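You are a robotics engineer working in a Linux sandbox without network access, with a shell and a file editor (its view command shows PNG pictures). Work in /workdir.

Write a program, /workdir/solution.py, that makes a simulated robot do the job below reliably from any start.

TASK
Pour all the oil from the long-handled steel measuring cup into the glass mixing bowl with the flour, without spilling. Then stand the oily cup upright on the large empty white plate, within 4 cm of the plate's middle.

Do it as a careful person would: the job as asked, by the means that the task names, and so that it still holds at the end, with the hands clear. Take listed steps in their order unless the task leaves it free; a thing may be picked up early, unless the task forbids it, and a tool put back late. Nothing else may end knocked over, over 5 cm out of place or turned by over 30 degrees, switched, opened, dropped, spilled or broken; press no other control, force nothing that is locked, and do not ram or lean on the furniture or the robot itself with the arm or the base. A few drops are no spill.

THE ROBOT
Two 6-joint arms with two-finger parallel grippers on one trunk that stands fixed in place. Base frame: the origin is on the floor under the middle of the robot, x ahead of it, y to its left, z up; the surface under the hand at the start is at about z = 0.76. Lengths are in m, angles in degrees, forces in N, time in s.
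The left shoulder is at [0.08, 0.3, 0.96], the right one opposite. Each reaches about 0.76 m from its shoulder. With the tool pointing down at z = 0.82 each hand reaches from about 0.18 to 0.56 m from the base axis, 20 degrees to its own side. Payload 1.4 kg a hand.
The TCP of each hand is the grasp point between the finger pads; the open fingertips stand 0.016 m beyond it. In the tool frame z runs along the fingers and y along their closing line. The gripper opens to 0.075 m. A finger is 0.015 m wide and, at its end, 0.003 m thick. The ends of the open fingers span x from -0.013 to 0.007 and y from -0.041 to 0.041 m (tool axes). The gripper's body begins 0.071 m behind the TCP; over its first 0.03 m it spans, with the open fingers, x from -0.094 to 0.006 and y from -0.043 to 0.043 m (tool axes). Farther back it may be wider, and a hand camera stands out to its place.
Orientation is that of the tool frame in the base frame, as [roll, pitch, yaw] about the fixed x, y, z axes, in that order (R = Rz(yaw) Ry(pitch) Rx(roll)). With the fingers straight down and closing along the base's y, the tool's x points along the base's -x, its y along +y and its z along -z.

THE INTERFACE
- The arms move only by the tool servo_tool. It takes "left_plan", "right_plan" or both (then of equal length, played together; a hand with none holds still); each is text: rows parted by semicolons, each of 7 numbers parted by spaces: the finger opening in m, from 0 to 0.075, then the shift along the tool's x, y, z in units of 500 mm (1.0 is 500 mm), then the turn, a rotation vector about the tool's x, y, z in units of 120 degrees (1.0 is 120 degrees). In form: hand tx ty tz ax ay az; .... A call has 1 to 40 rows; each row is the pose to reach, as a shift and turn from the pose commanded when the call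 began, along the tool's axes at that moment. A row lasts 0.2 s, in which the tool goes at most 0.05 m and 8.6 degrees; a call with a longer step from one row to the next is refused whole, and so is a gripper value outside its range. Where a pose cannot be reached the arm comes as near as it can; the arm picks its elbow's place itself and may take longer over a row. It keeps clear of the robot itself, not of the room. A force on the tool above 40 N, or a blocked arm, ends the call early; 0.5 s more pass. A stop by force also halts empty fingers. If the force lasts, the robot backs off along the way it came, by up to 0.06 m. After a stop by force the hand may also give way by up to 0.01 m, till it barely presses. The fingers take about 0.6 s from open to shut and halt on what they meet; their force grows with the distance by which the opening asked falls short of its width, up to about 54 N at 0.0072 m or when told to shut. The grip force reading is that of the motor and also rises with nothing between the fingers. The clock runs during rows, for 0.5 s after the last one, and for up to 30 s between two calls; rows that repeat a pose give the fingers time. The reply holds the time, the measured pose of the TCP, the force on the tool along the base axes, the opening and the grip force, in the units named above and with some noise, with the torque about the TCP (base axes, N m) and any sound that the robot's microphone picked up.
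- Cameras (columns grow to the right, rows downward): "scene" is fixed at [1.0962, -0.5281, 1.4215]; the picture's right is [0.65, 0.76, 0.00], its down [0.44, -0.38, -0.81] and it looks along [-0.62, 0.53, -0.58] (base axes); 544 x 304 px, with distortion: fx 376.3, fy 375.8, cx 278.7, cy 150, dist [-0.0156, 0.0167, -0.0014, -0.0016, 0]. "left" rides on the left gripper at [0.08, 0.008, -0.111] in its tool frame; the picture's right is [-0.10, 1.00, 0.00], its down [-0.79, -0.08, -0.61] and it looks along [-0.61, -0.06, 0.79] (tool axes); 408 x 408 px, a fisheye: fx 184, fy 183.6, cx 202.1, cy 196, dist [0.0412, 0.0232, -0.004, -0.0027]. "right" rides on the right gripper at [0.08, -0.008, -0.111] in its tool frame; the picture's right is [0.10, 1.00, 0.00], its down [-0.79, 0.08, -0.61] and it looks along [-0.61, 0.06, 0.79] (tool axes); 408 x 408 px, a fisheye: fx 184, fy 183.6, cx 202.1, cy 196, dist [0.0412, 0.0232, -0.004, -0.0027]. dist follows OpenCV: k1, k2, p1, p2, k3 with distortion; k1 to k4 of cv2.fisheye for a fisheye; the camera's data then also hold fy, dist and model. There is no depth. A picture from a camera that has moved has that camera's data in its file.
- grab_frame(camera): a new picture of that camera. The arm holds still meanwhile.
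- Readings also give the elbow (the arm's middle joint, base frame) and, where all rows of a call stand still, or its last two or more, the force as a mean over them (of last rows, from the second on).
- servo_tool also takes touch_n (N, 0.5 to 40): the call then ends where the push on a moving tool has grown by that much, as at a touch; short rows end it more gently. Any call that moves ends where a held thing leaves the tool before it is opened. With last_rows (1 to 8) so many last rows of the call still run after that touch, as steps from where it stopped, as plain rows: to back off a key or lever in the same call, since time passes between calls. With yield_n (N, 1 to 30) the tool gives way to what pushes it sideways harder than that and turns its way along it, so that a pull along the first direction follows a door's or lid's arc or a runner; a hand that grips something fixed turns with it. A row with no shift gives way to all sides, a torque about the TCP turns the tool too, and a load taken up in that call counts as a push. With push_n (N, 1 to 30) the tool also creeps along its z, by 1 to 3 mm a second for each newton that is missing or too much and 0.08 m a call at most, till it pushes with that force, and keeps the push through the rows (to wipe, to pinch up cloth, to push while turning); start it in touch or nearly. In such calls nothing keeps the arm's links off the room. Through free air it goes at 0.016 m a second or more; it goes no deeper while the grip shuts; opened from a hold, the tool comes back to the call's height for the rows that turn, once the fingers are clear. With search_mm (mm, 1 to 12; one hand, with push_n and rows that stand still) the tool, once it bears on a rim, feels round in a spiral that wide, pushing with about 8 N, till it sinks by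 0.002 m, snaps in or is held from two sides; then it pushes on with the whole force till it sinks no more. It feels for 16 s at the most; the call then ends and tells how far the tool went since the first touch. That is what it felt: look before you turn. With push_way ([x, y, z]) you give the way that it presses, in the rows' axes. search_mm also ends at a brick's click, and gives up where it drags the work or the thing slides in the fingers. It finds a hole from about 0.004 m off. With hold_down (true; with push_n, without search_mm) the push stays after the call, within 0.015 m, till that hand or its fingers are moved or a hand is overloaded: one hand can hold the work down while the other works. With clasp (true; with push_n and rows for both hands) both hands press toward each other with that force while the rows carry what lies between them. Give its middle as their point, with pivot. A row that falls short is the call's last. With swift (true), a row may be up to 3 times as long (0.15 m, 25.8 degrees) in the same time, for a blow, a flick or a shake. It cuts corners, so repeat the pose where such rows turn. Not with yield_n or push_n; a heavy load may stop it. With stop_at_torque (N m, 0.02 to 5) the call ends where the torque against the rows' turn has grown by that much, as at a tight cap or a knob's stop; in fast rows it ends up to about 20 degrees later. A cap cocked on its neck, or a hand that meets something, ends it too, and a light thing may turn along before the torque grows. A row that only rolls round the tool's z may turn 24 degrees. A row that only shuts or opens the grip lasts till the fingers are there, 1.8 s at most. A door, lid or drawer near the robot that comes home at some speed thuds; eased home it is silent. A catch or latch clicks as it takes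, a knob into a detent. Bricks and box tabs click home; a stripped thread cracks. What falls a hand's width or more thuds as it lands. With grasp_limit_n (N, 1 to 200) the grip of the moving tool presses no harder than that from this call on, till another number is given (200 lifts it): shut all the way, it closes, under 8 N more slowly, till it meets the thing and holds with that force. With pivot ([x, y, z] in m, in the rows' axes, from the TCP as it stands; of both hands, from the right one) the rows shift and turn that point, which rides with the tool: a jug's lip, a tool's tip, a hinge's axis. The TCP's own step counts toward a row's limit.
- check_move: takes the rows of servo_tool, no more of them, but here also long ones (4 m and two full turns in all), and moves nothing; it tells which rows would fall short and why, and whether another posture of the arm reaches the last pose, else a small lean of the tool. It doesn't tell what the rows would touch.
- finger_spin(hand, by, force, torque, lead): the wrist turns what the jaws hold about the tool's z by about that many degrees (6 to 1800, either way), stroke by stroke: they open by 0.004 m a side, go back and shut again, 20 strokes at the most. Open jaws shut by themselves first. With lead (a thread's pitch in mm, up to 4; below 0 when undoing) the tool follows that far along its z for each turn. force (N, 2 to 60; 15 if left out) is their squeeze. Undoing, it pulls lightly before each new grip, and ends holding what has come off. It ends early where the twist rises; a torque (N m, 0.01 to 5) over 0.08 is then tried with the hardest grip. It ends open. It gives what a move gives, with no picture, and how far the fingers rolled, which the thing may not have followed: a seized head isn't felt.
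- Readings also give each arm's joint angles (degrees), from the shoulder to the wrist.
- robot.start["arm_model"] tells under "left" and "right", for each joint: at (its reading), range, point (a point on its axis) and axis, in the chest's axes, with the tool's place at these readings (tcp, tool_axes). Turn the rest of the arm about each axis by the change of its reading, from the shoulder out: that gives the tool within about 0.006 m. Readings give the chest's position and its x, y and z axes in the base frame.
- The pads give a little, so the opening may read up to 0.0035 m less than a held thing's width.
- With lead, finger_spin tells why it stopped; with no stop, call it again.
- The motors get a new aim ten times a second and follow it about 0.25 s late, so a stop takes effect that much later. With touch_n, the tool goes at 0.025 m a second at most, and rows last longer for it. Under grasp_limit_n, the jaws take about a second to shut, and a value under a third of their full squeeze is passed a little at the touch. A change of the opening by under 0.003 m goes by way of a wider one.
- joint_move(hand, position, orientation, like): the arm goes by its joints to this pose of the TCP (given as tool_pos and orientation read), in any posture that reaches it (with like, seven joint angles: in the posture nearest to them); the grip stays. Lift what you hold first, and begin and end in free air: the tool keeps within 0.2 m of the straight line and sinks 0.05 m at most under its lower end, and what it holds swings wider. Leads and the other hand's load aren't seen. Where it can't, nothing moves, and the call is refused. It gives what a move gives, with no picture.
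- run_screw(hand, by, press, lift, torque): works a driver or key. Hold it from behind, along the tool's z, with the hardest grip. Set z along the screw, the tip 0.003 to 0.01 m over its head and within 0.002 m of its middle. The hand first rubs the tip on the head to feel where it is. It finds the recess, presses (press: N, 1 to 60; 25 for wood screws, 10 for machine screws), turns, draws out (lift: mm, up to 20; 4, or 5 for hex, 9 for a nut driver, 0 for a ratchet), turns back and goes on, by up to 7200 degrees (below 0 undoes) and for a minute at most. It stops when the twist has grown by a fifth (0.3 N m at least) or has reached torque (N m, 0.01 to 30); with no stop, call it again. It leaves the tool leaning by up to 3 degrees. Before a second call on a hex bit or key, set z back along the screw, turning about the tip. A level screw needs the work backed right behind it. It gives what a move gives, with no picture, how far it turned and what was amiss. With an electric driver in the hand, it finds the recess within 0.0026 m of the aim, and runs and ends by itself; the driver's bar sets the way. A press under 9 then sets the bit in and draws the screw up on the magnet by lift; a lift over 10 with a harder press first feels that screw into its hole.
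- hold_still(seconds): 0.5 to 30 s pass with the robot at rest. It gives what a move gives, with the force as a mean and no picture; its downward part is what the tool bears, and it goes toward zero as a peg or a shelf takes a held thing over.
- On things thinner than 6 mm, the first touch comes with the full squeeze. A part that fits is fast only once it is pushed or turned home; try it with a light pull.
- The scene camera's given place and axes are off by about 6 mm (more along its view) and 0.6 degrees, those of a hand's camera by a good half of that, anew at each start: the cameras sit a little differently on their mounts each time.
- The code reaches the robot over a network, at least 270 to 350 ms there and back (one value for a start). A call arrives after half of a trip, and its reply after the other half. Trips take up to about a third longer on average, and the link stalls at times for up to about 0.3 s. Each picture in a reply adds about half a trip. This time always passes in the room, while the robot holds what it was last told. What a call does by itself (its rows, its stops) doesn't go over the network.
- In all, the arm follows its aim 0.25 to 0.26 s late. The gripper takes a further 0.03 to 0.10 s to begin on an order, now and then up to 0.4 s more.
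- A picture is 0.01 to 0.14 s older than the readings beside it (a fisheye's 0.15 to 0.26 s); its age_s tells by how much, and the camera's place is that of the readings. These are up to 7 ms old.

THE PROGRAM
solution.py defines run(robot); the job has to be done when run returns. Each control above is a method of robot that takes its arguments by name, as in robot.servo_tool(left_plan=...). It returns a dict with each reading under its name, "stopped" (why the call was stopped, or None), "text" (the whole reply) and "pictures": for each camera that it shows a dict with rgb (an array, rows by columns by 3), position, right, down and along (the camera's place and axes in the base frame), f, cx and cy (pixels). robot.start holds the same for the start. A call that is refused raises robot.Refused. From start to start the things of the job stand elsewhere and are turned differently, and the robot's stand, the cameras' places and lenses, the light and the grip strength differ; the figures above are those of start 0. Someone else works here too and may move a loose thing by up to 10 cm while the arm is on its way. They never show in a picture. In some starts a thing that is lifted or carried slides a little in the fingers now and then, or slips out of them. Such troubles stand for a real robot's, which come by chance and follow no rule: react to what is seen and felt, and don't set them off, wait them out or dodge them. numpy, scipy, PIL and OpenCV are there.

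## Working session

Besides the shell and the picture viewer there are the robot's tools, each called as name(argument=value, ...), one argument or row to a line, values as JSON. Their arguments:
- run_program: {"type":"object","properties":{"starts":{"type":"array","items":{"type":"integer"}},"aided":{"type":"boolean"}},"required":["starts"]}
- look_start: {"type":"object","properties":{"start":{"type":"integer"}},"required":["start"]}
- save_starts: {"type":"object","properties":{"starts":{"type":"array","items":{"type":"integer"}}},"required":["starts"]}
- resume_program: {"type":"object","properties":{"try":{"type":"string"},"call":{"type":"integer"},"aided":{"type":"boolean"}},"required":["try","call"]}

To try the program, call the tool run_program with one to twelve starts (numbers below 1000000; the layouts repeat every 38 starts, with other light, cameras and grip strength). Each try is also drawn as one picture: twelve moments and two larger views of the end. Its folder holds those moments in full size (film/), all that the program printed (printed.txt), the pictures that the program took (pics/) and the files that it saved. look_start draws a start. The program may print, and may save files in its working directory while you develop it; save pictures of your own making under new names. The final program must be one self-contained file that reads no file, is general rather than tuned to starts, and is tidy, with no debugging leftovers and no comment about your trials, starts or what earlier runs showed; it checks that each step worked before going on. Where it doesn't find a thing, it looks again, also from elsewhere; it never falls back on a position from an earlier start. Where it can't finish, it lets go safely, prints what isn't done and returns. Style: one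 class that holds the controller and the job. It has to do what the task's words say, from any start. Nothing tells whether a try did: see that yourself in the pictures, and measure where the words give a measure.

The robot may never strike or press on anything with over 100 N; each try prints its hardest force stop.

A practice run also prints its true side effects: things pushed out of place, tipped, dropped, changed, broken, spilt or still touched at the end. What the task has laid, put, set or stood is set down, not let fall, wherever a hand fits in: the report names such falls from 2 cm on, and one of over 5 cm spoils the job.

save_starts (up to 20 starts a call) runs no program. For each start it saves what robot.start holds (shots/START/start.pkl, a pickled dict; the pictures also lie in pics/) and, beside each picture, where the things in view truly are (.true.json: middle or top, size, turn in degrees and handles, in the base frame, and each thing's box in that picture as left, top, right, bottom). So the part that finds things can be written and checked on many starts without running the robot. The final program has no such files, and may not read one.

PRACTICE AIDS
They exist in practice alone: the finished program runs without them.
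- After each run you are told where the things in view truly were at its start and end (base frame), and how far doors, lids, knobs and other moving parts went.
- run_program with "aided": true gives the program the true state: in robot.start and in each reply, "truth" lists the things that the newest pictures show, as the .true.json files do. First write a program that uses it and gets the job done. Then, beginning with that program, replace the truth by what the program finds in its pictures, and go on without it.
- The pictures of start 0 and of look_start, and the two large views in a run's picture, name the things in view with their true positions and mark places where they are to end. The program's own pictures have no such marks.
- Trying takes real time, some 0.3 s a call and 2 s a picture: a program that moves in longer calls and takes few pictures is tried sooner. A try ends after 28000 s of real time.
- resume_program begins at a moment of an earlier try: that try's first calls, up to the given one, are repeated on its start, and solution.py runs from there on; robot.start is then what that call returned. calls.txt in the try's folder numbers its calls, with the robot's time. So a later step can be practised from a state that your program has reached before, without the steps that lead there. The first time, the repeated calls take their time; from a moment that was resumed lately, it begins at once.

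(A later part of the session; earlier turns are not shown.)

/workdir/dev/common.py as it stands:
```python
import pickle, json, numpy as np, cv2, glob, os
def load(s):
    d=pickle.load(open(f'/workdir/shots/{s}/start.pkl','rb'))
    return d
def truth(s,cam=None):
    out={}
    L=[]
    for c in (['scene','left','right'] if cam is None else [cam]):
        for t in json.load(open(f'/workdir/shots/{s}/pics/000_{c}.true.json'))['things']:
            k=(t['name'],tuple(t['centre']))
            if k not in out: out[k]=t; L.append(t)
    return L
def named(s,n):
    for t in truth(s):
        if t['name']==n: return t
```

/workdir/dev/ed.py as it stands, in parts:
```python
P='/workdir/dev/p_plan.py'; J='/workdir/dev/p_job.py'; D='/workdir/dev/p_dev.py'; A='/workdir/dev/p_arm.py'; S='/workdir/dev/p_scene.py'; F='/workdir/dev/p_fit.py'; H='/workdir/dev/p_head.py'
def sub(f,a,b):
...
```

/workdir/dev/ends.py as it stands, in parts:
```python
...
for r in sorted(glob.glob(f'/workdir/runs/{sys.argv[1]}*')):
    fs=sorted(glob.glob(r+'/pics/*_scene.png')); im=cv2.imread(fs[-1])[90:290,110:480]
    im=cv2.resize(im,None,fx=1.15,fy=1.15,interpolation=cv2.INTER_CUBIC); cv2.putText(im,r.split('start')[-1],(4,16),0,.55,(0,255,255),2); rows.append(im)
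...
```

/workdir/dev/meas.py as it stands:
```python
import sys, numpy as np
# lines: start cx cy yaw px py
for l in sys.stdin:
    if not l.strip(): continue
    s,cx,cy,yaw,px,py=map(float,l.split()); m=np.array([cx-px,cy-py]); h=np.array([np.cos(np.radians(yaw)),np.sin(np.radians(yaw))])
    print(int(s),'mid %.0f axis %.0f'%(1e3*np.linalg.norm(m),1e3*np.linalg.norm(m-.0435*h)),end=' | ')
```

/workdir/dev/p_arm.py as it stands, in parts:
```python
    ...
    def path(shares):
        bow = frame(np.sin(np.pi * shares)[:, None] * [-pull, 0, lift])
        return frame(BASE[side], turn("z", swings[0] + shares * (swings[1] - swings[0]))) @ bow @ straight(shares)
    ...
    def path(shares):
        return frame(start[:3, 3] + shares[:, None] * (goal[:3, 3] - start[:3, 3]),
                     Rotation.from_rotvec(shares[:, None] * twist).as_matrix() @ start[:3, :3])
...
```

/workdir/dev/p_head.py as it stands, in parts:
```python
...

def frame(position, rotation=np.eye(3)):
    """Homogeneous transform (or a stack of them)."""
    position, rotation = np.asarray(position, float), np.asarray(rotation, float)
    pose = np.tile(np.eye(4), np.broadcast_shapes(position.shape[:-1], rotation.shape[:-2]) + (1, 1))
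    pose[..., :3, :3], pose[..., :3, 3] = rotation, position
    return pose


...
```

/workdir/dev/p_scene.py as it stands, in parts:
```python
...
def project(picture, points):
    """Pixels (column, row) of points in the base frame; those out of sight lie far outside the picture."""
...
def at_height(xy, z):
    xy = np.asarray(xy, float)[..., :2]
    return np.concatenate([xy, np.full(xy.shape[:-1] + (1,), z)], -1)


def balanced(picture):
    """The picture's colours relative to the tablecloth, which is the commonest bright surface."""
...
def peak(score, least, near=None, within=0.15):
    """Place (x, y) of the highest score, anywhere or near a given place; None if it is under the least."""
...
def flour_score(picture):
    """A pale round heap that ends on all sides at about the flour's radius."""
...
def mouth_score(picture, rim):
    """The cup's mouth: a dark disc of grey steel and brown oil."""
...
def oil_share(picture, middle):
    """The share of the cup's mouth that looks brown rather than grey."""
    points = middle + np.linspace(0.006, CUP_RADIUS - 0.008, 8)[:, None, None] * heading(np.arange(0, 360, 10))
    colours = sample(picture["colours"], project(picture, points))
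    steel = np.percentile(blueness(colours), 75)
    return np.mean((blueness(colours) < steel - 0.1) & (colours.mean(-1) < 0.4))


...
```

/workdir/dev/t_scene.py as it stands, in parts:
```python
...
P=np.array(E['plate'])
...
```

run_program(
  starts=[258,259,260,261,262,263,264,265],
)

```text
start 258: the program ran to its end; ended at 156 s after 58 calls; force stops 0; side effects: none; picture: runs/030_start258/film.png
truly, at the start (base frame, m): measuring cup middle [0.64, 0.008, 0.786], turned 132.0 degrees; glass mixing bowl middle [0.596, -0.218, 0.805], turned 135.0 degrees; side plate middle [0.665, 0.287, 0.77], turned -159.0 degrees; oil bottle middle [0.431, -0.222, 0.868], turned 135.0 degrees; bottle cap middle [0.431, -0.222, 0.97], turned 135.0 degrees; striped place mat middle [0.556, -0.456, 0.761], turned 135.0 degrees; plate middle [0.476, -0.065, 0.776], turned 135.0 degrees; striped place mat middle [0.294, -0.17, 0.761], turned -137.0 degrees; egg middle [0.719, -0.16, 0.783], turned 139.0 degrees; food cover middle [0.599, -0.577, 0.84], turned 128.0 degrees; measuring spoon middle [0.778, -0.207, 0.771], turned -4.0 degrees; fried meat patty middle [0.681, -0.525, 0.773], turned -120.0 degrees; saucer middle [0.681, -0.524, 0.775], turned 135.0 degrees; striped place mat middle [0.826, -0.254, 0.761], turned 135.0 degrees; whisk middle [0.826, -0.252, 0.779], turned -146.0 degrees; striped place mat middle [0.338, -0.643, 0.761], turned 135.0 degrees
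truly, at the end (base frame, m): measuring cup middle [0.649, 0.297, 0.792], turned 158.0 degrees; glass mixing bowl middle [0.596, -0.217, 0.805], turned 135.0 degrees; side plate middle [0.665, 0.287, 0.77], turned -159.0 degrees; bottle cap middle [0.431, -0.222, 0.97], turned 135.0 degrees; oil bottle middle [0.431, -0.222, 0.868], turned 135.0 degrees; striped place mat middle [0.338, -0.643, 0.761], turned 135.0 degrees; striped place mat middle [0.556, -0.457, 0.761], turned 135.0 degrees; food cover middle [0.599, -0.577, 0.84], turned 128.0 degrees; striped place mat middle [0.294, -0.17, 0.761], turned -137.0 degrees
The cup stands on the plate; its oil is in the bowl.

start 259: the program ran to its end; ended at 151 s after 59 calls; force stops 0; side effects: none; picture: runs/030_start259/film.png
truly, at the start (base frame, m): measuring cup middle [0.642, -0.005, 0.786], turned 135.0 degrees; glass mixing bowl middle [0.631, -0.253, 0.805], turned 135.0 degrees; side plate middle [0.757, 0.131, 0.77], turned -130.0 degrees; striped place mat middle [0.33, -0.205, 0.761], turned -137.0 degrees; oil bottle middle [0.466, -0.257, 0.868], turned 135.0 degrees; bottle cap middle [0.466, -0.257, 0.97], turned 135.0 degrees; plate middle [0.512, -0.1, 0.776], turned 135.0 degrees; striped place mat middle [0.591, -0.492, 0.761], turned 135.0 degrees; striped place mat middle [0.374, -0.678, 0.761], turned 135.0 degrees
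truly, at the end (base frame, m): measuring cup middle [0.739, 0.141, 0.792], turned 160.0 degrees; glass mixing bowl middle [0.631, -0.253, 0.805], turned 135.0 degrees; side plate middle [0.757, 0.131, 0.77], turned -130.0 degrees; bottle cap middle [0.466, -0.257, 0.97], turned 135.0 degrees; oil bottle middle [0.466, -0.257, 0.868], turned 135.0 degrees; striped place mat middle [0.33, -0.205, 0.761], turned -137.0 degrees; striped place mat middle [0.374, -0.678, 0.761], turned 135.0 degrees; striped place mat middle [0.591, -0.492, 0.761], turned 135.0 degrees; food cover middle [0.634, -0.613, 0.84], turned 128.0 degrees
The cup stands on the plate; its oil is in the bowl.

start 260: the program ran to its end; ended at 169 s after 62 calls; force stops 0; side effects: none; picture: runs/030_start260/film.png
truly, at the start (base frame, m): measuring cup middle [0.679, 0.018, 0.786], turned 37.0 degrees; glass mixing bowl middle [0.596, -0.218, 0.805], turned 135.0 degrees; side plate middle [0.689, 0.327, 0.77], turned -175.0 degrees; oil bottle middle [0.431, -0.222, 0.868], turned 135.0 degrees; bottle cap middle [0.431, -0.222, 0.97], turned 135.0 degrees; striped place mat middle [0.556, -0.456, 0.761], turned 135.0 degrees; plate middle [0.476, -0.065, 0.776], turned 135.0 degrees; striped place mat middle [0.294, -0.17, 0.761], turned -137.0 degrees; egg middle [0.719, -0.16, 0.783], turned 139.0 degrees; food cover middle [0.599, -0.577, 0.84], turned 128.0 degrees; measuring spoon middle [0.778, -0.207, 0.771], turned -4.0 degrees; fried meat patty middle [0.681, -0.525, 0.773], turned -120.0 degrees; saucer middle [0.681, -0.524, 0.775], turned 135.0 degrees; striped place mat middle [0.826, -0.254, 0.761], turned 135.0 degrees; whisk middle [0.826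, -0.252, 0.779], turned -146.0 degrees; striped place mat middle [0.338, -0.643, 0.761], turned 135.0 degrees
truly, at the end (base frame, m): measuring cup middle [0.695, 0.354, 0.792], turned 80.0 degrees; glass mixing bowl middle [0.596, -0.217, 0.805], turned 135.0 degrees; side plate middle [0.689, 0.327, 0.77], turned -175.0 degrees; bottle cap middle [0.431, -0.222, 0.97], turned 135.0 degrees; oil bottle middle [0.431, -0.222, 0.868], turned 135.0 degrees; striped place mat middle [0.338, -0.643, 0.761], turned 135.0 degrees; striped place mat middle [0.556, -0.457, 0.761], turned 135.0 degrees; food cover middle [0.599, -0.577, 0.84], turned 128.0 degrees; striped place mat middle [0.294, -0.17, 0.761], turned -137.0 degrees
The cup stands on the plate; its oil is in the bowl.

start 261: the program ran to its end; ended at 259 s after 90 calls; force stops 0; side effects: none; picture: runs/030_start261/film.png
truly, at the start (base frame, m): measuring cup middle [0.668, -0.058, 0.786], turned 33.0 degrees; glass mixing bowl middle [0.596, -0.289, 0.805], turned 135.0 degrees; side plate middle [0.586, 0.165, 0.77], turned -140.0 degrees; oil bottle middle [0.431, -0.293, 0.868], turned 135.0 degrees; bottle cap middle [0.431, -0.293, 0.97], turned 135.0 degrees; plate middle [0.476, -0.135, 0.776], turned 135.0 degrees; striped place mat middle [0.294, -0.24, 0.761], turned -137.0 degrees; egg middle [0.719, -0.23, 0.783], turned 139.0 degrees; striped place mat middle [0.556, -0.527, 0.761], turned 135.0 degrees; measuring spoon middle [0.778, -0.278, 0.771], turned -4.0 degrees; striped place mat middle [0.826, -0.325, 0.761], turned 135.0 degrees; fried meat patty middle [0.681, -0.596, 0.773], turned -120.0 degrees; saucer middle [0.681, -0.595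, 0.775], turned 135.0 degrees; food cover middle [0.599, -0.648, 0.84], turned 128.0 degrees; whisk middle [0.826, -0.323, 0.779], turned -146.0 degrees
truly, at the end (base frame, m): measuring cup middle [0.573, 0.185, 0.792], turned 149.0 degrees; glass mixing bowl middle [0.596, -0.288, 0.805], turned 135.0 degrees; side plate middle [0.586, 0.165, 0.77], turned -141.0 degrees; bottle cap middle [0.431, -0.293, 0.97], turned 135.0 degrees; oil bottle middle [0.431, -0.293, 0.868], turned 135.0 degrees; striped place mat middle [0.294, -0.24, 0.761], turned -137.0 degrees; striped place mat middle [0.556, -0.527, 0.761], turned 135.0 degrees; striped place mat middle [0.338, -0.713, 0.761], turned 135.0 degrees; food cover middle [0.599, -0.648, 0.84], turned 128.0 degrees; plate middle [0.476, -0.135, 0.776], turned 135.0 degrees
The cup stands on the plate; its oil is in the bowl.

start 262: the program ran to its end; ended at 259 s after 93 calls; force stops 0; side effects: none; picture: runs/030_start262/film.png
truly, at the start (base frame, m): measuring cup middle [0.666, -0.016, 0.786], turned -33.0 degrees; glass mixing bowl middle [0.631, -0.253, 0.805], turned 135.0 degrees; side plate middle [0.753, 0.226, 0.77], turned -130.0 degrees; striped place mat middle [0.33, -0.205, 0.761], turned -137.0 degrees; oil bottle middle [0.466, -0.257, 0.868], turned 135.0 degrees; bottle cap middle [0.466, -0.257, 0.97], turned 135.0 degrees; plate middle [0.512, -0.1, 0.776], turned 135.0 degrees; striped place mat middle [0.591, -0.492, 0.761], turned 135.0 degrees; striped place mat middle [0.374, -0.678, 0.761], turned 135.0 degrees
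truly, at the end (base frame, m): measuring cup middle [0.736, 0.236, 0.792], turned 152.0 degrees; glass mixing bowl middle [0.631, -0.253, 0.805], turned 135.0 degrees; side plate middle [0.753, 0.226, 0.77], turned -130.0 degrees; bottle cap middle [0.466, -0.257, 0.97], turned 135.0 degrees; oil bottle middle [0.466, -0.257, 0.868], turned 135.0 degrees; striped place mat middle [0.33, -0.205, 0.761], turned -137.0 degrees; striped place mat middle [0.374, -0.678, 0.761], turned 135.0 degrees; striped place mat middle [0.591, -0.492, 0.761], turned 135.0 degrees; food cover middle [0.634, -0.613, 0.84], turned 128.0 degrees
The cup stands on the plate; its oil is in the bowl.

start 263: the program ran to its end; ended at 228 s after 83 calls; force stops 0; side effects: none; picture: runs/030_start263/film.png
truly, at the start (base frame, m): measuring cup middle [0.689, 0.06, 0.786], turned 37.0 degrees; glass mixing bowl middle [0.596, -0.218, 0.805], turned 135.0 degrees; side plate middle [0.626, 0.263, 0.77], turned -139.0 degrees; oil bottle middle [0.431, -0.222, 0.868], turned 135.0 degrees; bottle cap middle [0.431, -0.222, 0.97], turned 135.0 degrees; striped place mat middle [0.556, -0.456, 0.761], turned 135.0 degrees; plate middle [0.476, -0.065, 0.776], turned 135.0 degrees; striped place mat middle [0.294, -0.17, 0.761], turned -137.0 degrees; egg middle [0.719, -0.16, 0.783], turned 139.0 degrees; food cover middle [0.599, -0.577, 0.84], turned 128.0 degrees; measuring spoon middle [0.778, -0.207, 0.771], turned -4.0 degrees; fried meat patty middle [0.681, -0.525, 0.773], turned -120.0 degrees; saucer middle [0.681, -0.524, 0.775], turned 135.0 degrees; striped place mat middle [0.826, -0.254, 0.761], turned 135.0 degrees; whisk middle [0.826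, -0.252, 0.779], turned -146.0 degrees; striped place mat middle [0.338, -0.643, 0.761], turned 135.0 degrees
truly, at the end (base frame, m): measuring cup middle [0.611, 0.281, 0.792], turned 136.0 degrees; glass mixing bowl middle [0.596, -0.217, 0.805], turned 135.0 degrees; side plate middle [0.627, 0.263, 0.77], turned -139.0 degrees; bottle cap middle [0.431, -0.222, 0.97], turned 135.0 degrees; oil bottle middle [0.431, -0.222, 0.868], turned 135.0 degrees; striped place mat middle [0.338, -0.643, 0.761], turned 135.0 degrees; striped place mat middle [0.556, -0.457, 0.761], turned 135.0 degrees; food cover middle [0.599, -0.577, 0.84], turned 128.0 degrees; striped place mat middle [0.294, -0.17, 0.761], turned -137.0 degrees
The cup stands on the plate; its oil is in the bowl.

start 264: the program ran to its end; ended at 155 s after 56 calls; force stops 0; side effects: none; picture: runs/030_start264/film.png
truly, at the start (base frame, m): measuring cup middle [0.653, 0.049, 0.786], turned 120.0 degrees; glass mixing bowl middle [0.596, -0.218, 0.805], turned 135.0 degrees; side plate middle [0.728, 0.244, 0.77], turned -49.0 degrees; oil bottle middle [0.431, -0.222, 0.868], turned 135.0 degrees; bottle cap middle [0.431, -0.222, 0.97], turned 135.0 degrees; striped place mat middle [0.556, -0.456, 0.761], turned 135.0 degrees; plate middle [0.476, -0.065, 0.776], turned 135.0 degrees; striped place mat middle [0.294, -0.17, 0.761], turned -137.0 degrees; egg middle [0.719, -0.16, 0.783], turned 139.0 degrees; food cover middle [0.599, -0.577, 0.84], turned 128.0 degrees; measuring spoon middle [0.778, -0.207, 0.771], turned -4.0 degrees; fried meat patty middle [0.681, -0.525, 0.773], turned -120.0 degrees; saucer middle [0.681, -0.524, 0.775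], turned 135.0 degrees; striped place mat middle [0.826, -0.254, 0.761], turned 135.0 degrees; whisk middle [0.826, -0.252, 0.779], turned -146.0 degrees; striped place mat middle [0.338, -0.643, 0.761], turned 135.0 degrees
truly, at the end (base frame, m): measuring cup middle [0.719, 0.264, 0.792], turned 126.0 degrees; glass mixing bowl middle [0.596, -0.217, 0.805], turned 135.0 degrees; side plate middle [0.728, 0.244, 0.77], turned -49.0 degrees; bottle cap middle [0.431, -0.222, 0.97], turned 135.0 degrees; oil bottle middle [0.431, -0.222, 0.868], turned 135.0 degrees; striped place mat middle [0.338, -0.643, 0.761], turned 135.0 degrees; striped place mat middle [0.556, -0.457, 0.761], turned 135.0 degrees; food cover middle [0.599, -0.577, 0.84], turned 128.0 degrees; striped place mat middle [0.294, -0.17, 0.761], turned -137.0 degrees
The cup stands on the plate; its oil is in the bowl.

start 265: the program ran to its end; ended at 232 s after 87 calls; force stops 0; side effects: none; picture: runs/030_start265/film.png
truly, at the start (base frame, m): measuring cup middle [0.655, -0.045, 0.786], turned -145.0 degrees; glass mixing bowl middle [0.596, -0.289, 0.805], turned 135.0 degrees; side plate middle [0.647, 0.224, 0.77], turned -118.0 degrees; oil bottle middle [0.431, -0.293, 0.868], turned 135.0 degrees; bottle cap middle [0.431, -0.293, 0.97], turned 135.0 degrees; plate middle [0.476, -0.135, 0.776], turned 135.0 degrees; striped place mat middle [0.294, -0.24, 0.761], turned -137.0 degrees; egg middle [0.719, -0.23, 0.783], turned 139.0 degrees; striped place mat middle [0.556, -0.527, 0.761], turned 135.0 degrees; measuring spoon middle [0.778, -0.278, 0.771], turned -4.0 degrees; striped place mat middle [0.826, -0.325, 0.761], turned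 135.0 degrees; fried meat patty middle [0.681, -0.596, 0.773], turned -120.0 degrees; saucer middle [0.681, -0.595, 0.775], turned 135.0 degrees; food cover middle [0.599, -0.648, 0.84], turned 128.0 degrees; whisk middle [0.826, -0.323, 0.779], turned -146.0 degrees
truly, at the end (base frame, m): measuring cup middle [0.631, 0.239, 0.792], turned 151.0 degrees; glass mixing bowl middle [0.596, -0.288, 0.805], turned 135.0 degrees; side plate middle [0.647, 0.224, 0.77], turned -119.0 degrees; bottle cap middle [0.431, -0.293, 0.97], turned 135.0 degrees; oil bottle middle [0.431, -0.293, 0.868], turned 135.0 degrees; striped place mat middle [0.294, -0.24, 0.761], turned -137.0 degrees; striped place mat middle [0.556, -0.527, 0.761], turned 135.0 degrees; striped place mat middle [0.338, -0.713, 0.761], turned 135.0 degrees; food cover middle [0.599, -0.648, 0.84], turned 128.0 degrees; plate middle [0.476, -0.135, 0.776], turned 135.0 degrees
The cup stands on the plate; its oil is in the bowl.
```

```bash
cd /workdir; cmp solution.py dev/clean_v1.py && echo same; python3 dev/meas.py <<'EOF'
250 .73 .234 152 .747 .222
251 .616 .305 135 .635 .283
252 .696 .27 175 .713 .269
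253 .65 .194 -173 .673 .198
254 .676 .323 170 .706 .311
255 .63 .266 154 .649 .259
256 .692 .365 81 .695 .351
257 .717 .253 168 .742 .243
258 .649 .297 158 .665 .287
259 .739 .141 160 .757 .131
260 .695 .354 80 .689 .327
261 .573 .185 149 .586 .165
262 .736 .236 152 .753 .226
263 .611 .281 136 .627 .263
264 .719 .264 126 .728 .244
265 .631 .239 151 .647 .224
EOF
cat > dev/ends2.py <<'EOF'
# ends2.py NAME RUN... : last scene picture of each try, whole
import sys, glob, cv2, numpy as np
rows=[]
for pre in sys.argv[2:]:
  for r in sorted(glob.glob(f'/workdir/runs/{pre}*')):
    fs=sorted(glob.glob(r+'/pics/*_scene.png')); im=cv2.imread(fs[-1])
    cv2.putText(im,r.split('start')[-1],(4,16),0,.55,(0,255,255),2); rows.append(cv2.resize(im,(544,304)))
while len(rows)%3: rows.append(rows[0]*0)
cv2.imwrite(f'/workdir/out/{sys.argv[1]}.png',np.vstack([np.hstack(rows[i:i+3]) for i in range(0,len(rows),3)]))
EOF
python3 dev/ends2.py ends_029 029; python3 dev/ends2.py ends_030 030
```

```text
same
250 mid 21 axis 23 | 251 mid 29 axis 15 | 252 mid 17 axis 26 | 253 mid 23 axis 20 | 254 mid 32 axis 14 | 255 mid 20 axis 23 | 256 mid 14 axis 31 | 257 mid 27 axis 18 | 258 mid 19 axis 25 | 259 mid 21 axis 23 | 260 mid 28 axis 16 | 261 mid 24 axis 24 | 262 mid 20 axis 24 | 263 mid 24 axis 20 | 264 mid 22 axis 22 | 265 mid 22 axis 23 | 
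```

View /workdir/out/ends_029.png

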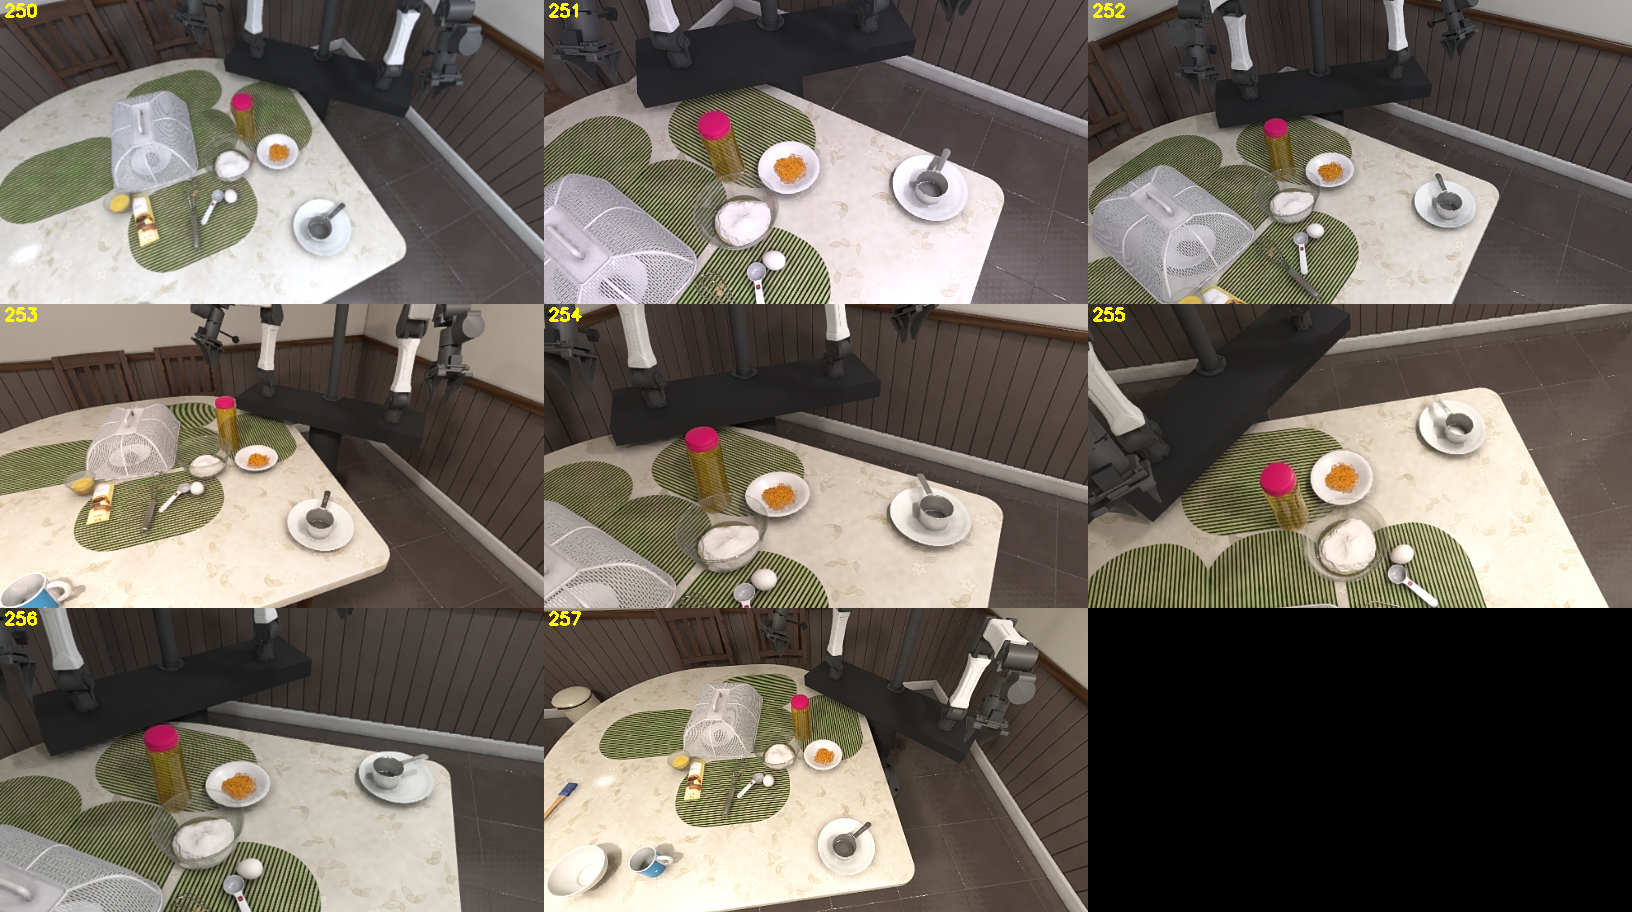

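View /workdir/out/ends_030.png

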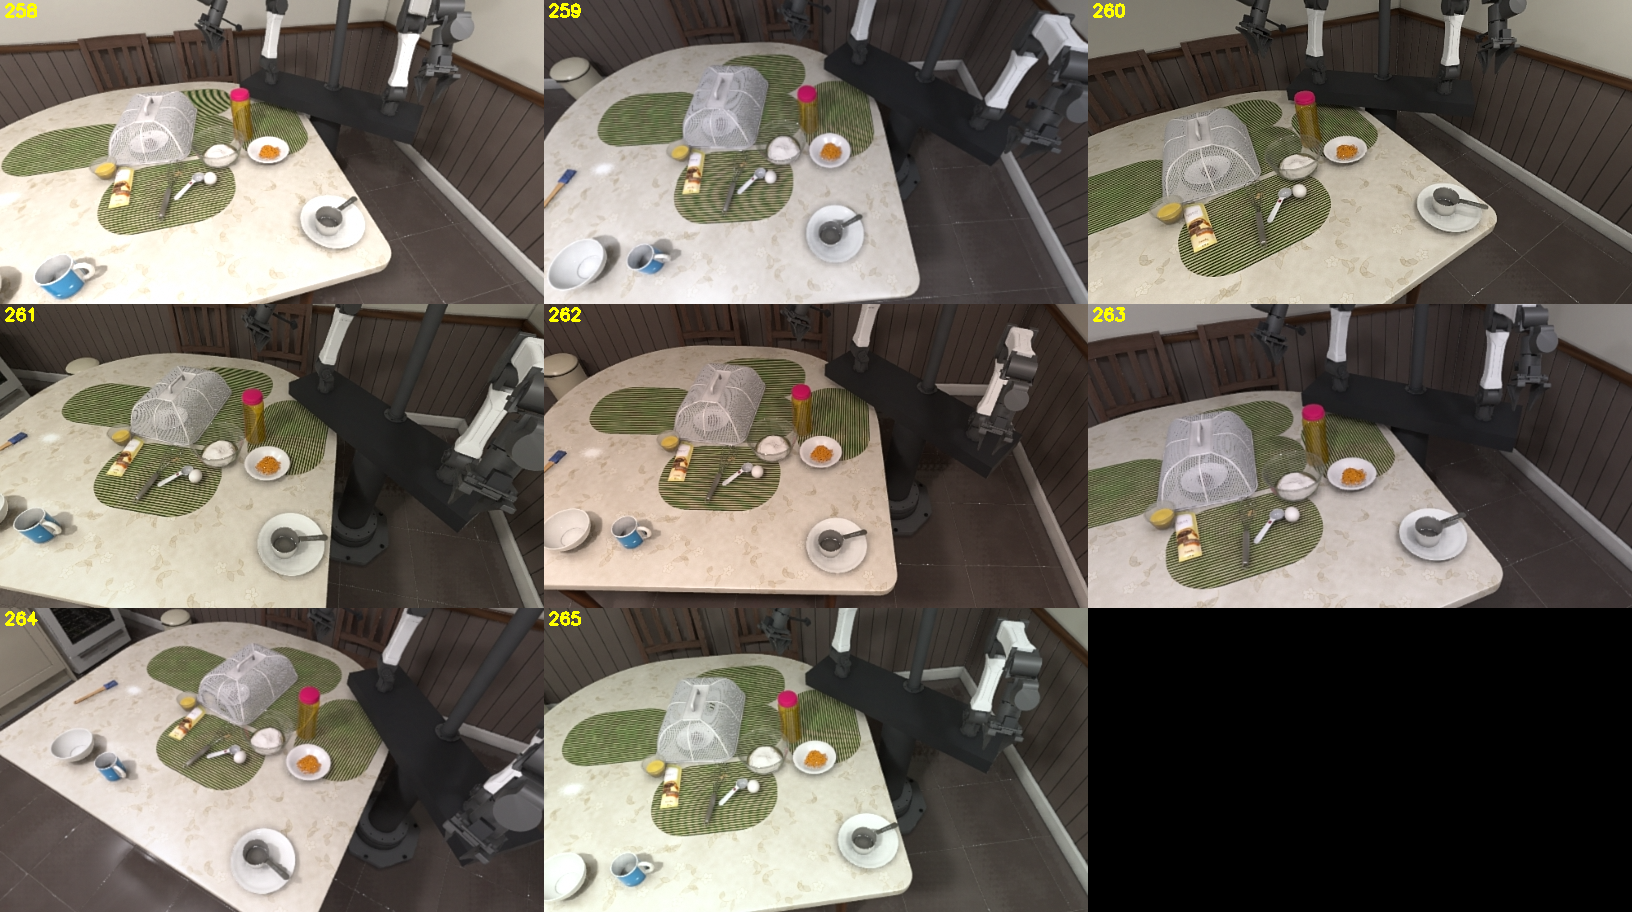

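```bash
cd /workdir && cat > dev/zoom.py <<'EOF'
import sys, glob, json, cv2, numpy as np
sys.path.insert(0,'/workdir/dev'); import clean_v1 as s
def pic(f):
    p=json.load(open(f[:-4]+'.json')); p['rgb']=cv2.imread(f)[...,::-1].copy()
    p.update(colours=s.balanced(p), hidden=np.zeros(p['rgb'].shape[:2],np.uint8)); return p
def crop(p,xyz,half):
    c=s.project(p,np.array([xyz]))[0]; r=p['f']*half/np.linalg.norm(np.array(xyz)-p['position']); k=50/r
    M=np.array([[k,0,50-k*c[0]],[0,k,50-k*c[1]]]); return cv2.warpAffine(np.clip(p['colours']*230,0,255).astype(np.uint8),M,(100,100),flags=cv2.INTER_CUBIC)[...,::-1].copy()
tiles=[]; out=[]
for r in sorted(glob.glob('/workdir/runs/02[789]_start*')+glob.glob('/workdir/runs/030_start*')):
    fs=sorted(glob.glob(r+'/pics/*_scene.png')); a,b=pic(fs[1]),pic(fs[-1])
    c0=s.at_height(s.peak(s.mouth_score(a,s.RIM),.3),s.RIM); z=s.PLATE_FLOOR+s.CUP_HEIGHT; c1=s.at_height(s.peak(s.mouth_score(b,z),.3),z)
    bw=s.at_height(s.peak(s.flour_score(a),.3),s.FLOUR_LEVEL)
    t=np.hstack([crop(a,c0,.055),crop(b,c1,.055),crop(a,bw,.1),crop(b,bw,.1),np.zeros((100,6,3),np.uint8)])
    n=r.split('start')[-1]; cv2.putText(t,n,(2,12),0,.45,(0,0,255),2); tiles.append(t)
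    out.append('%s %.2f>%.2f'%(n,s.oil_share(a,c0),s.oil_share(b,c1)))
print(' | '.join(out))
while len(tiles)%4: tiles.append(tiles[0]*0)
cv2.imwrite('/workdir/out/zoom38.png',np.vstack([np.hstack(tiles[i:i+4]) for i in range(0,len(tiles),4)]))
EOF
python3 dev/zoom.py; echo; for r in 028_start238 028_start240; do grep -v "servo_tool$" runs/$r/calls.txt | tr '\n' ';'; echo; ls runs/$r/pics/*.png | xargs -n1 basename | tr '\n' ' '; echo; done
```

```text
228 0.50>0.00 | 229 0.65>0.00 | 230 0.54>0.00 | 231 0.42>0.00 | 232 0.49>0.00 | 233 0.67>0.00 | 234 0.57>0.00 | 235 0.65>0.00 | 236 0.50>0.00 | 237 0.40>0.00 | 238 0.43>0.00 | 239 0.61>0.00 | 240 0.47>0.00 | 241 0.32>0.00 | 242 0.65>0.00 | 243 0.47>0.00 | 244 0.62>0.00 | 245 0.65>0.00 | 246 0.07>0.00 | 247 0.61>0.00 | 248 0.32>0.00 | 249 0.54>0.00 | 250 0.55>0.00 | 251 0.44>0.00 | 252 0.60>0.00 | 253 0.45>0.00 | 254 0.60>0.00 | 255 0.42>0.00 | 256 0.59>0.00 | 257 0.60>0.00 | 258 0.47>0.00 | 259 0.56>0.00 | 260 0.48>0.00 | 261 0.66>0.00 | 262 0.66>0.00 | 263 0.50>0.00 | 264 0.64>0.00 | 265 0.64>0.00

7 15.1 s grab_frame;9 25.2 s grab_frame;11 28.9 s grab_frame;13 33.4 s grab_frame;15 36.9 s grab_frame;23 58.3 s grab_frame;25 65.4 s grab_frame;33 94.0 s hold_still;38 107.2 s grab_frame;40 115.9 s grab_frame;62 164.3 s grab_frame;64 172.2 s grab_frame;66 175.7 s grab_frame;68 179.6 s grab_frame;70 183.0 s grab_frame;77 203.1 s grab_frame;79 208.2 s grab_frame;96 244.4 s grab_frame;
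000_left.png 000_right.png 000_scene.png 009_scene.png 012_scene.png 014_right.png 017_right.png 019_right.png 030_scene.png 033_scene.png 051_scene.png 054_scene.png 081_scene.png 083_scene.png 085_left.png 087_left.png 090_left.png 098_scene.png 100_scene.png 119_scene.png 
7 15.5 s grab_frame;9 44.0 s grab_frame;11 47.6 s grab_frame;13 51.9 s grab_frame;15 55.5 s grab_frame;24 74.4 s grab_frame;37 111.8 s grab_frame;39 119.8 s grab_frame;41 123.2 s grab_frame;43 127.5 s grab_frame;45 131.1 s grab_frame;52 151.9 s grab_frame;54 159.4 s grab_frame;62 188.1 s hold_still;68 202.9 s grab_frame;70 210.2 s grab_frame;85 244.4 s grab_frame;
000_left.png 000_right.png 000_scene.png 009_scene.png 012_scene.png 014_left.png 017_left.png 019_left.png 031_scene.png 049_scene.png 052_scene.png 054_left.png 057_left.png 059_left.png 068_scene.png 070_scene.png 088_scene.png 090_scene.png 107_scene.png 
```

View /workdir/out/zoom38.png

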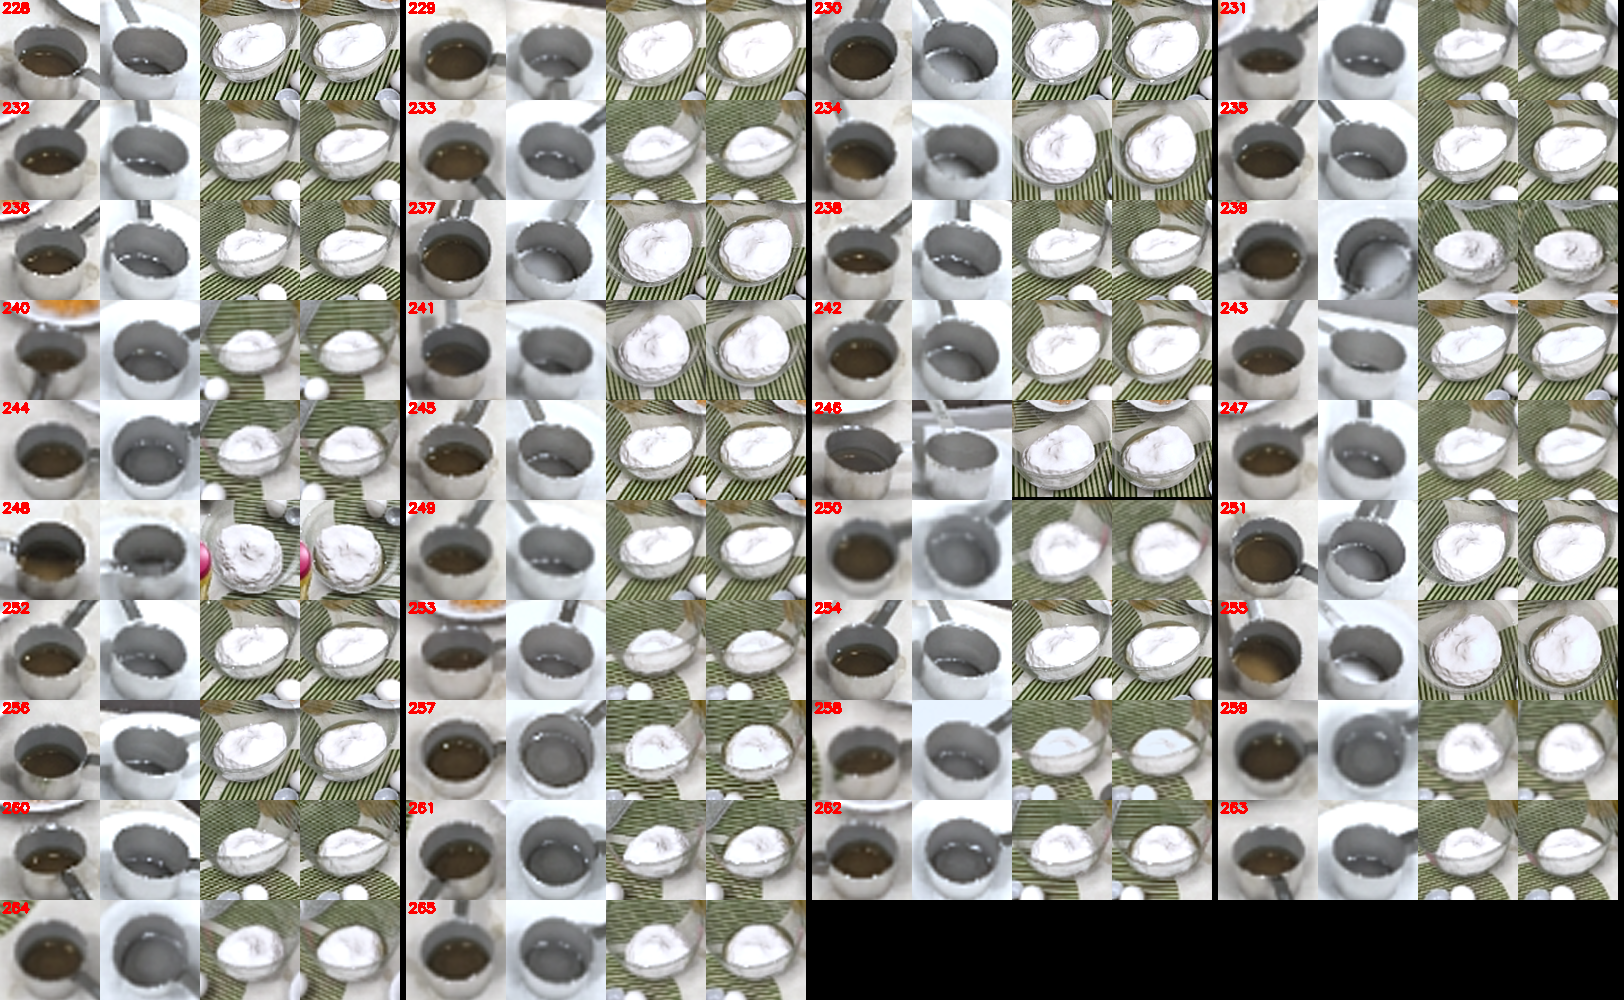

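View /workdir/runs/028_start238/film.png

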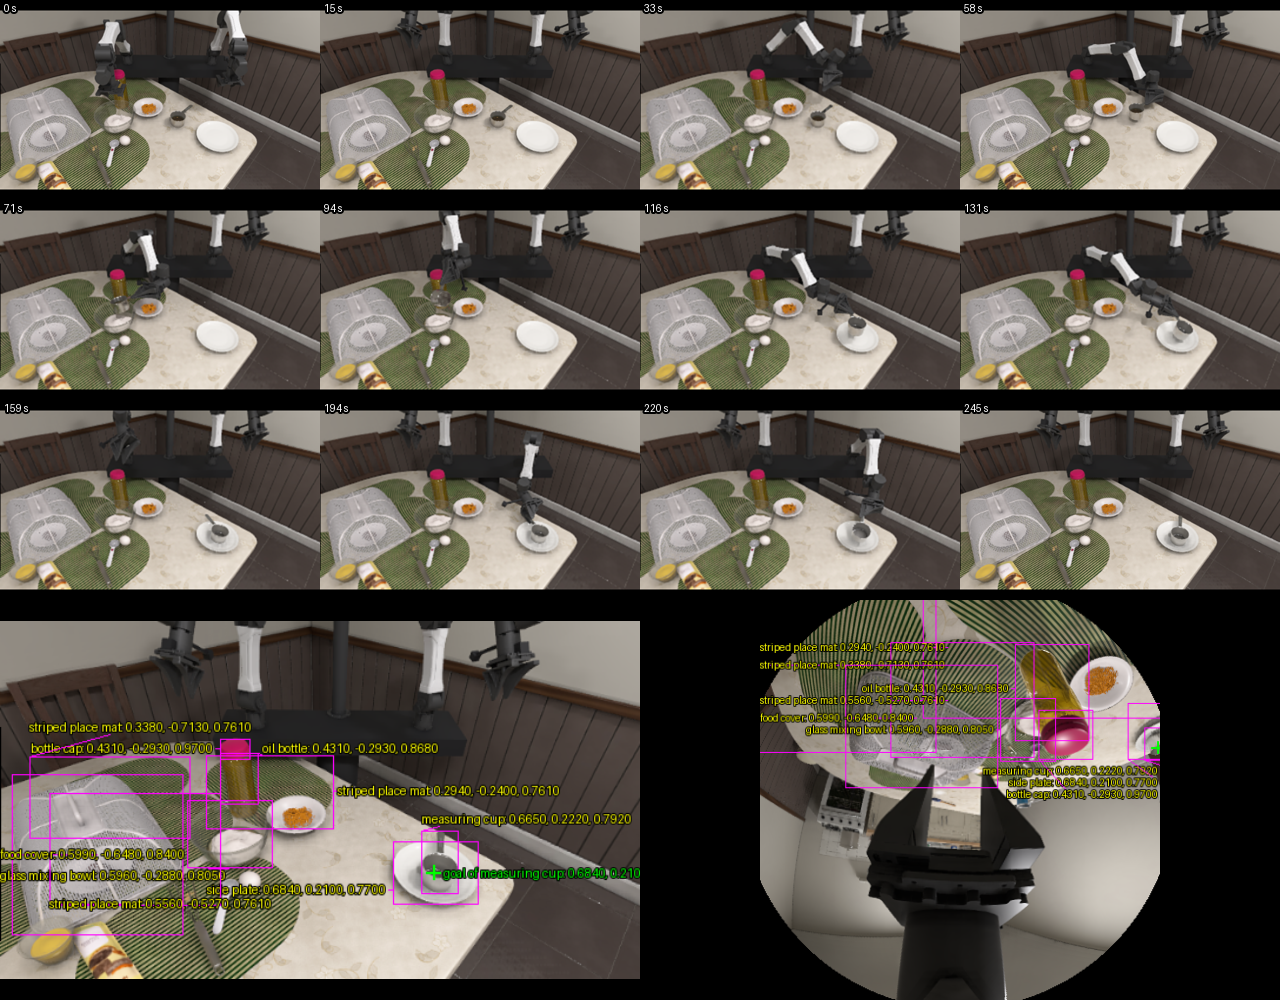

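```bash
cd /workdir && python3 - <<'EOF'
import glob,os,re
for r in sorted(glob.glob('runs/02[789]_start*')+glob.glob('runs/030_start*')):
    calls=[l.split() for l in open(r+'/calls.txt') if re.match(r'\d',l)]
    pics=[os.path.basename(f)[4:-4] for f in sorted(glob.glob(r+'/pics/*.png'))][3:]
    s='';k=0
    for c in calls:
        if c[3]=='grab_frame': s+={'scene':'.','left':'L','right':'R'}[pics[k]];k+=1
        elif c[3]=='hold_still': s+='P'
    if s not in ('..LLL..P...','..RRR..P...'): print(r[-3:],s)
EOF
cat dev/t_scene.py; ls shots | wc -l
```

```text
228 ..LLL...RRR..P...
229 ..LLL...LLL..P..L.
233 ..RRR..RRR...RRR..P...
238 ..RRR..P....LLL...
239 ..LLL..LP..L.
240 ..LLL...LLL..P...
246 ..LLL...RRR..LLL..P...
251 ..LLL...LLL..P...
261 ..RRR...RRR..P...
262 ..LLL...LLL..P...
263 ..LLL...LLL..P...
265 ..LLL...LLL..P...
import sys,time
exec(open('p_head.py').read()+open('p_scene.py').read())
from common import *
np.set_printoptions(precision=1,suppress=True,linewidth=200)
def two(score,r=.06):
    c=np.unravel_index(np.argmax(score),score.shape); return score[c],score[np.linalg.norm(GRID-GRID[c],axis=-1)>r].max()
S=[int(os.path.basename(p)) for p in glob.glob('../shots/*')]; S.sort()
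E={};
for s in S:
    p=load(s)['pictures']['scene']; out=f'{s:3d}'; t0=time.time()
    c=named(s,'measuring cup'); C=np.array(c['centre'])-.0435*heading(c['yaw'])
    for n,sc,T in [('plate',plate_score(p),named(s,'side plate')),('dish',dish_score(p),named(s,'plate')),('flour',flour_score(p),named(s,'glass mixing bowl')),('cap',cap_score(p),named(s,'oil bottle')),('cup',mouth_score(p,RIM),dict(centre=C))]:
        xy=peak(sc,-1); a,b=two(sc); e=(xy-T['centre'][:2])*1e3 if T else np.zeros(2)
        E.setdefault(n,[]).append([*e,a,b,s])
    yaws=np.arange(-180,180,1.5); h=handle_score(p,at_height(xy,RIM),yaws); k=h.argmax()
    E.setdefault('yaw',[]).append([wrap(yaws[k]-c['yaw']),0,h[k],h[np.abs(wrap(yaws-yaws[k]))>20].max(),s])
print(time.time()-t0)
P=np.array(E['plate'])
for n,v in E.items():
    v=np.array(v); d=v[:,:2]-(P[:,:2] if n not in('plate','yaw') else 0)
    print(n,'mean',v[:,:2].mean(0),'sd',v[:,:2].std(0),'max',np.abs(v[:,:2]).max(0),'rel sd',d.std(0),np.abs(d).max(0))
    print('   lowest',[(int(r[4]),round(float(r[2]),2),round(float(r[3]),2)) for r in v[np.argsort(v[:,2])[:5]]],'rival',[(int(r[4]),round(float(r[2]),2),round(float(r[3]),2)) for r in v[np.argsort(v[:,2]-v[:,3])[:5]]])
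    print('   worst',[(int(r[4]),r[:2].round().tolist()) for r in v[np.argsort(-np.hypot(*d.T))[:5]]])
for n,z in (('flour',FLOUR_LEVEL),('dish',DISH_TOP),('cup',RIM),('cap',BOTTLE_TOP)):
    A=[];b=[]
    for r,pl in zip(E[n],E['plate']):
        s=int(r[4]); 
        if s%38==1 or np.hypot(r[0]-pl[0],r[1]-pl[1])>30: continue
        c=load(s)['pictures']['scene']['position']; T=np.array(named(s,{'flour':'glass mixing bowl','dish':'plate','cup':'measuring cup','cap':'oil bottle'}[n])['centre'])
        d=(T[:2]-c[:2])/(c[2]-z)
        A+=[[d[0],1,0],[d[1],0,1]]; b+=[r[0],r[1]]
    print(n,np.linalg.lstsq(np.array(A),np.array(b),rcond=None)[0])
100
```

save_starts(
  starts=[1001,1012,1023,1034,1045,1056,1067,1078,1089,1100,1111,1122,1133,1144,1155,1166,1177,1188,1199,1210],
)

```text
shots/1001: start.pkl, pics/000_scene.true.json, pics/000_right.true.json, pics/000_left.true.json
shots/1012: start.pkl, pics/000_scene.true.json, pics/000_right.true.json, pics/000_left.true.json
shots/1023: start.pkl, pics/000_scene.true.json, pics/000_right.true.json, pics/000_left.true.json
shots/1034: start.pkl, pics/000_scene.true.json, pics/000_right.true.json, pics/000_left.true.json
shots/1045: start.pkl, pics/000_scene.true.json, pics/000_right.true.json, pics/000_left.true.json
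shots/1056: start.pkl, pics/000_scene.true.json, pics/000_right.true.json, pics/000_left.true.json
shots/1067: start.pkl, pics/000_scene.true.json, pics/000_right.true.json, pics/000_left.true.json
shots/1078: start.pkl, pics/000_scene.true.json, pics/000_right.true.json, pics/000_left.true.json
shots/1089: start.pkl, pics/000_scene.true.json, pics/000_right.true.json, pics/000_left.true.json
shots/1100: start.pkl, pics/000_scene.true.json, pics/000_right.true.json, pics/000_left.true.json
shots/1111: start.pkl, pics/000_scene.true.json, pics/000_right.true.json, pics/000_left.true.json
shots/1122: start.pkl, pics/000_scene.true.json, pics/000_right.true.json, pics/000_left.true.json
shots/1133: start.pkl, pics/000_scene.true.json, pics/000_right.true.json, pics/000_left.true.json
shots/1144: start.pkl, pics/000_scene.true.json, pics/000_right.true.json, pics/000_left.true.json
shots/1155: start.pkl, pics/000_scene.true.json, pics/000_right.true.json, pics/000_left.true.json
shots/1166: start.pkl, pics/000_scene.true.json, pics/000_right.true.json, pics/000_left.true.json
shots/1177: start.pkl, pics/000_scene.true.json, pics/000_right.true.json, pics/000_left.true.json
shots/1188: start.pkl, pics/000_scene.true.json, pics/000_right.true.json, pics/000_left.true.json
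shots/1199: start.pkl, pics/000_scene.true.json, pics/000_right.true.json, pics/000_left.true.json
shots/1210: start.pkl, pics/000_scene.true.json, pics/000_right.true.json, pics/000_left.true.json
```

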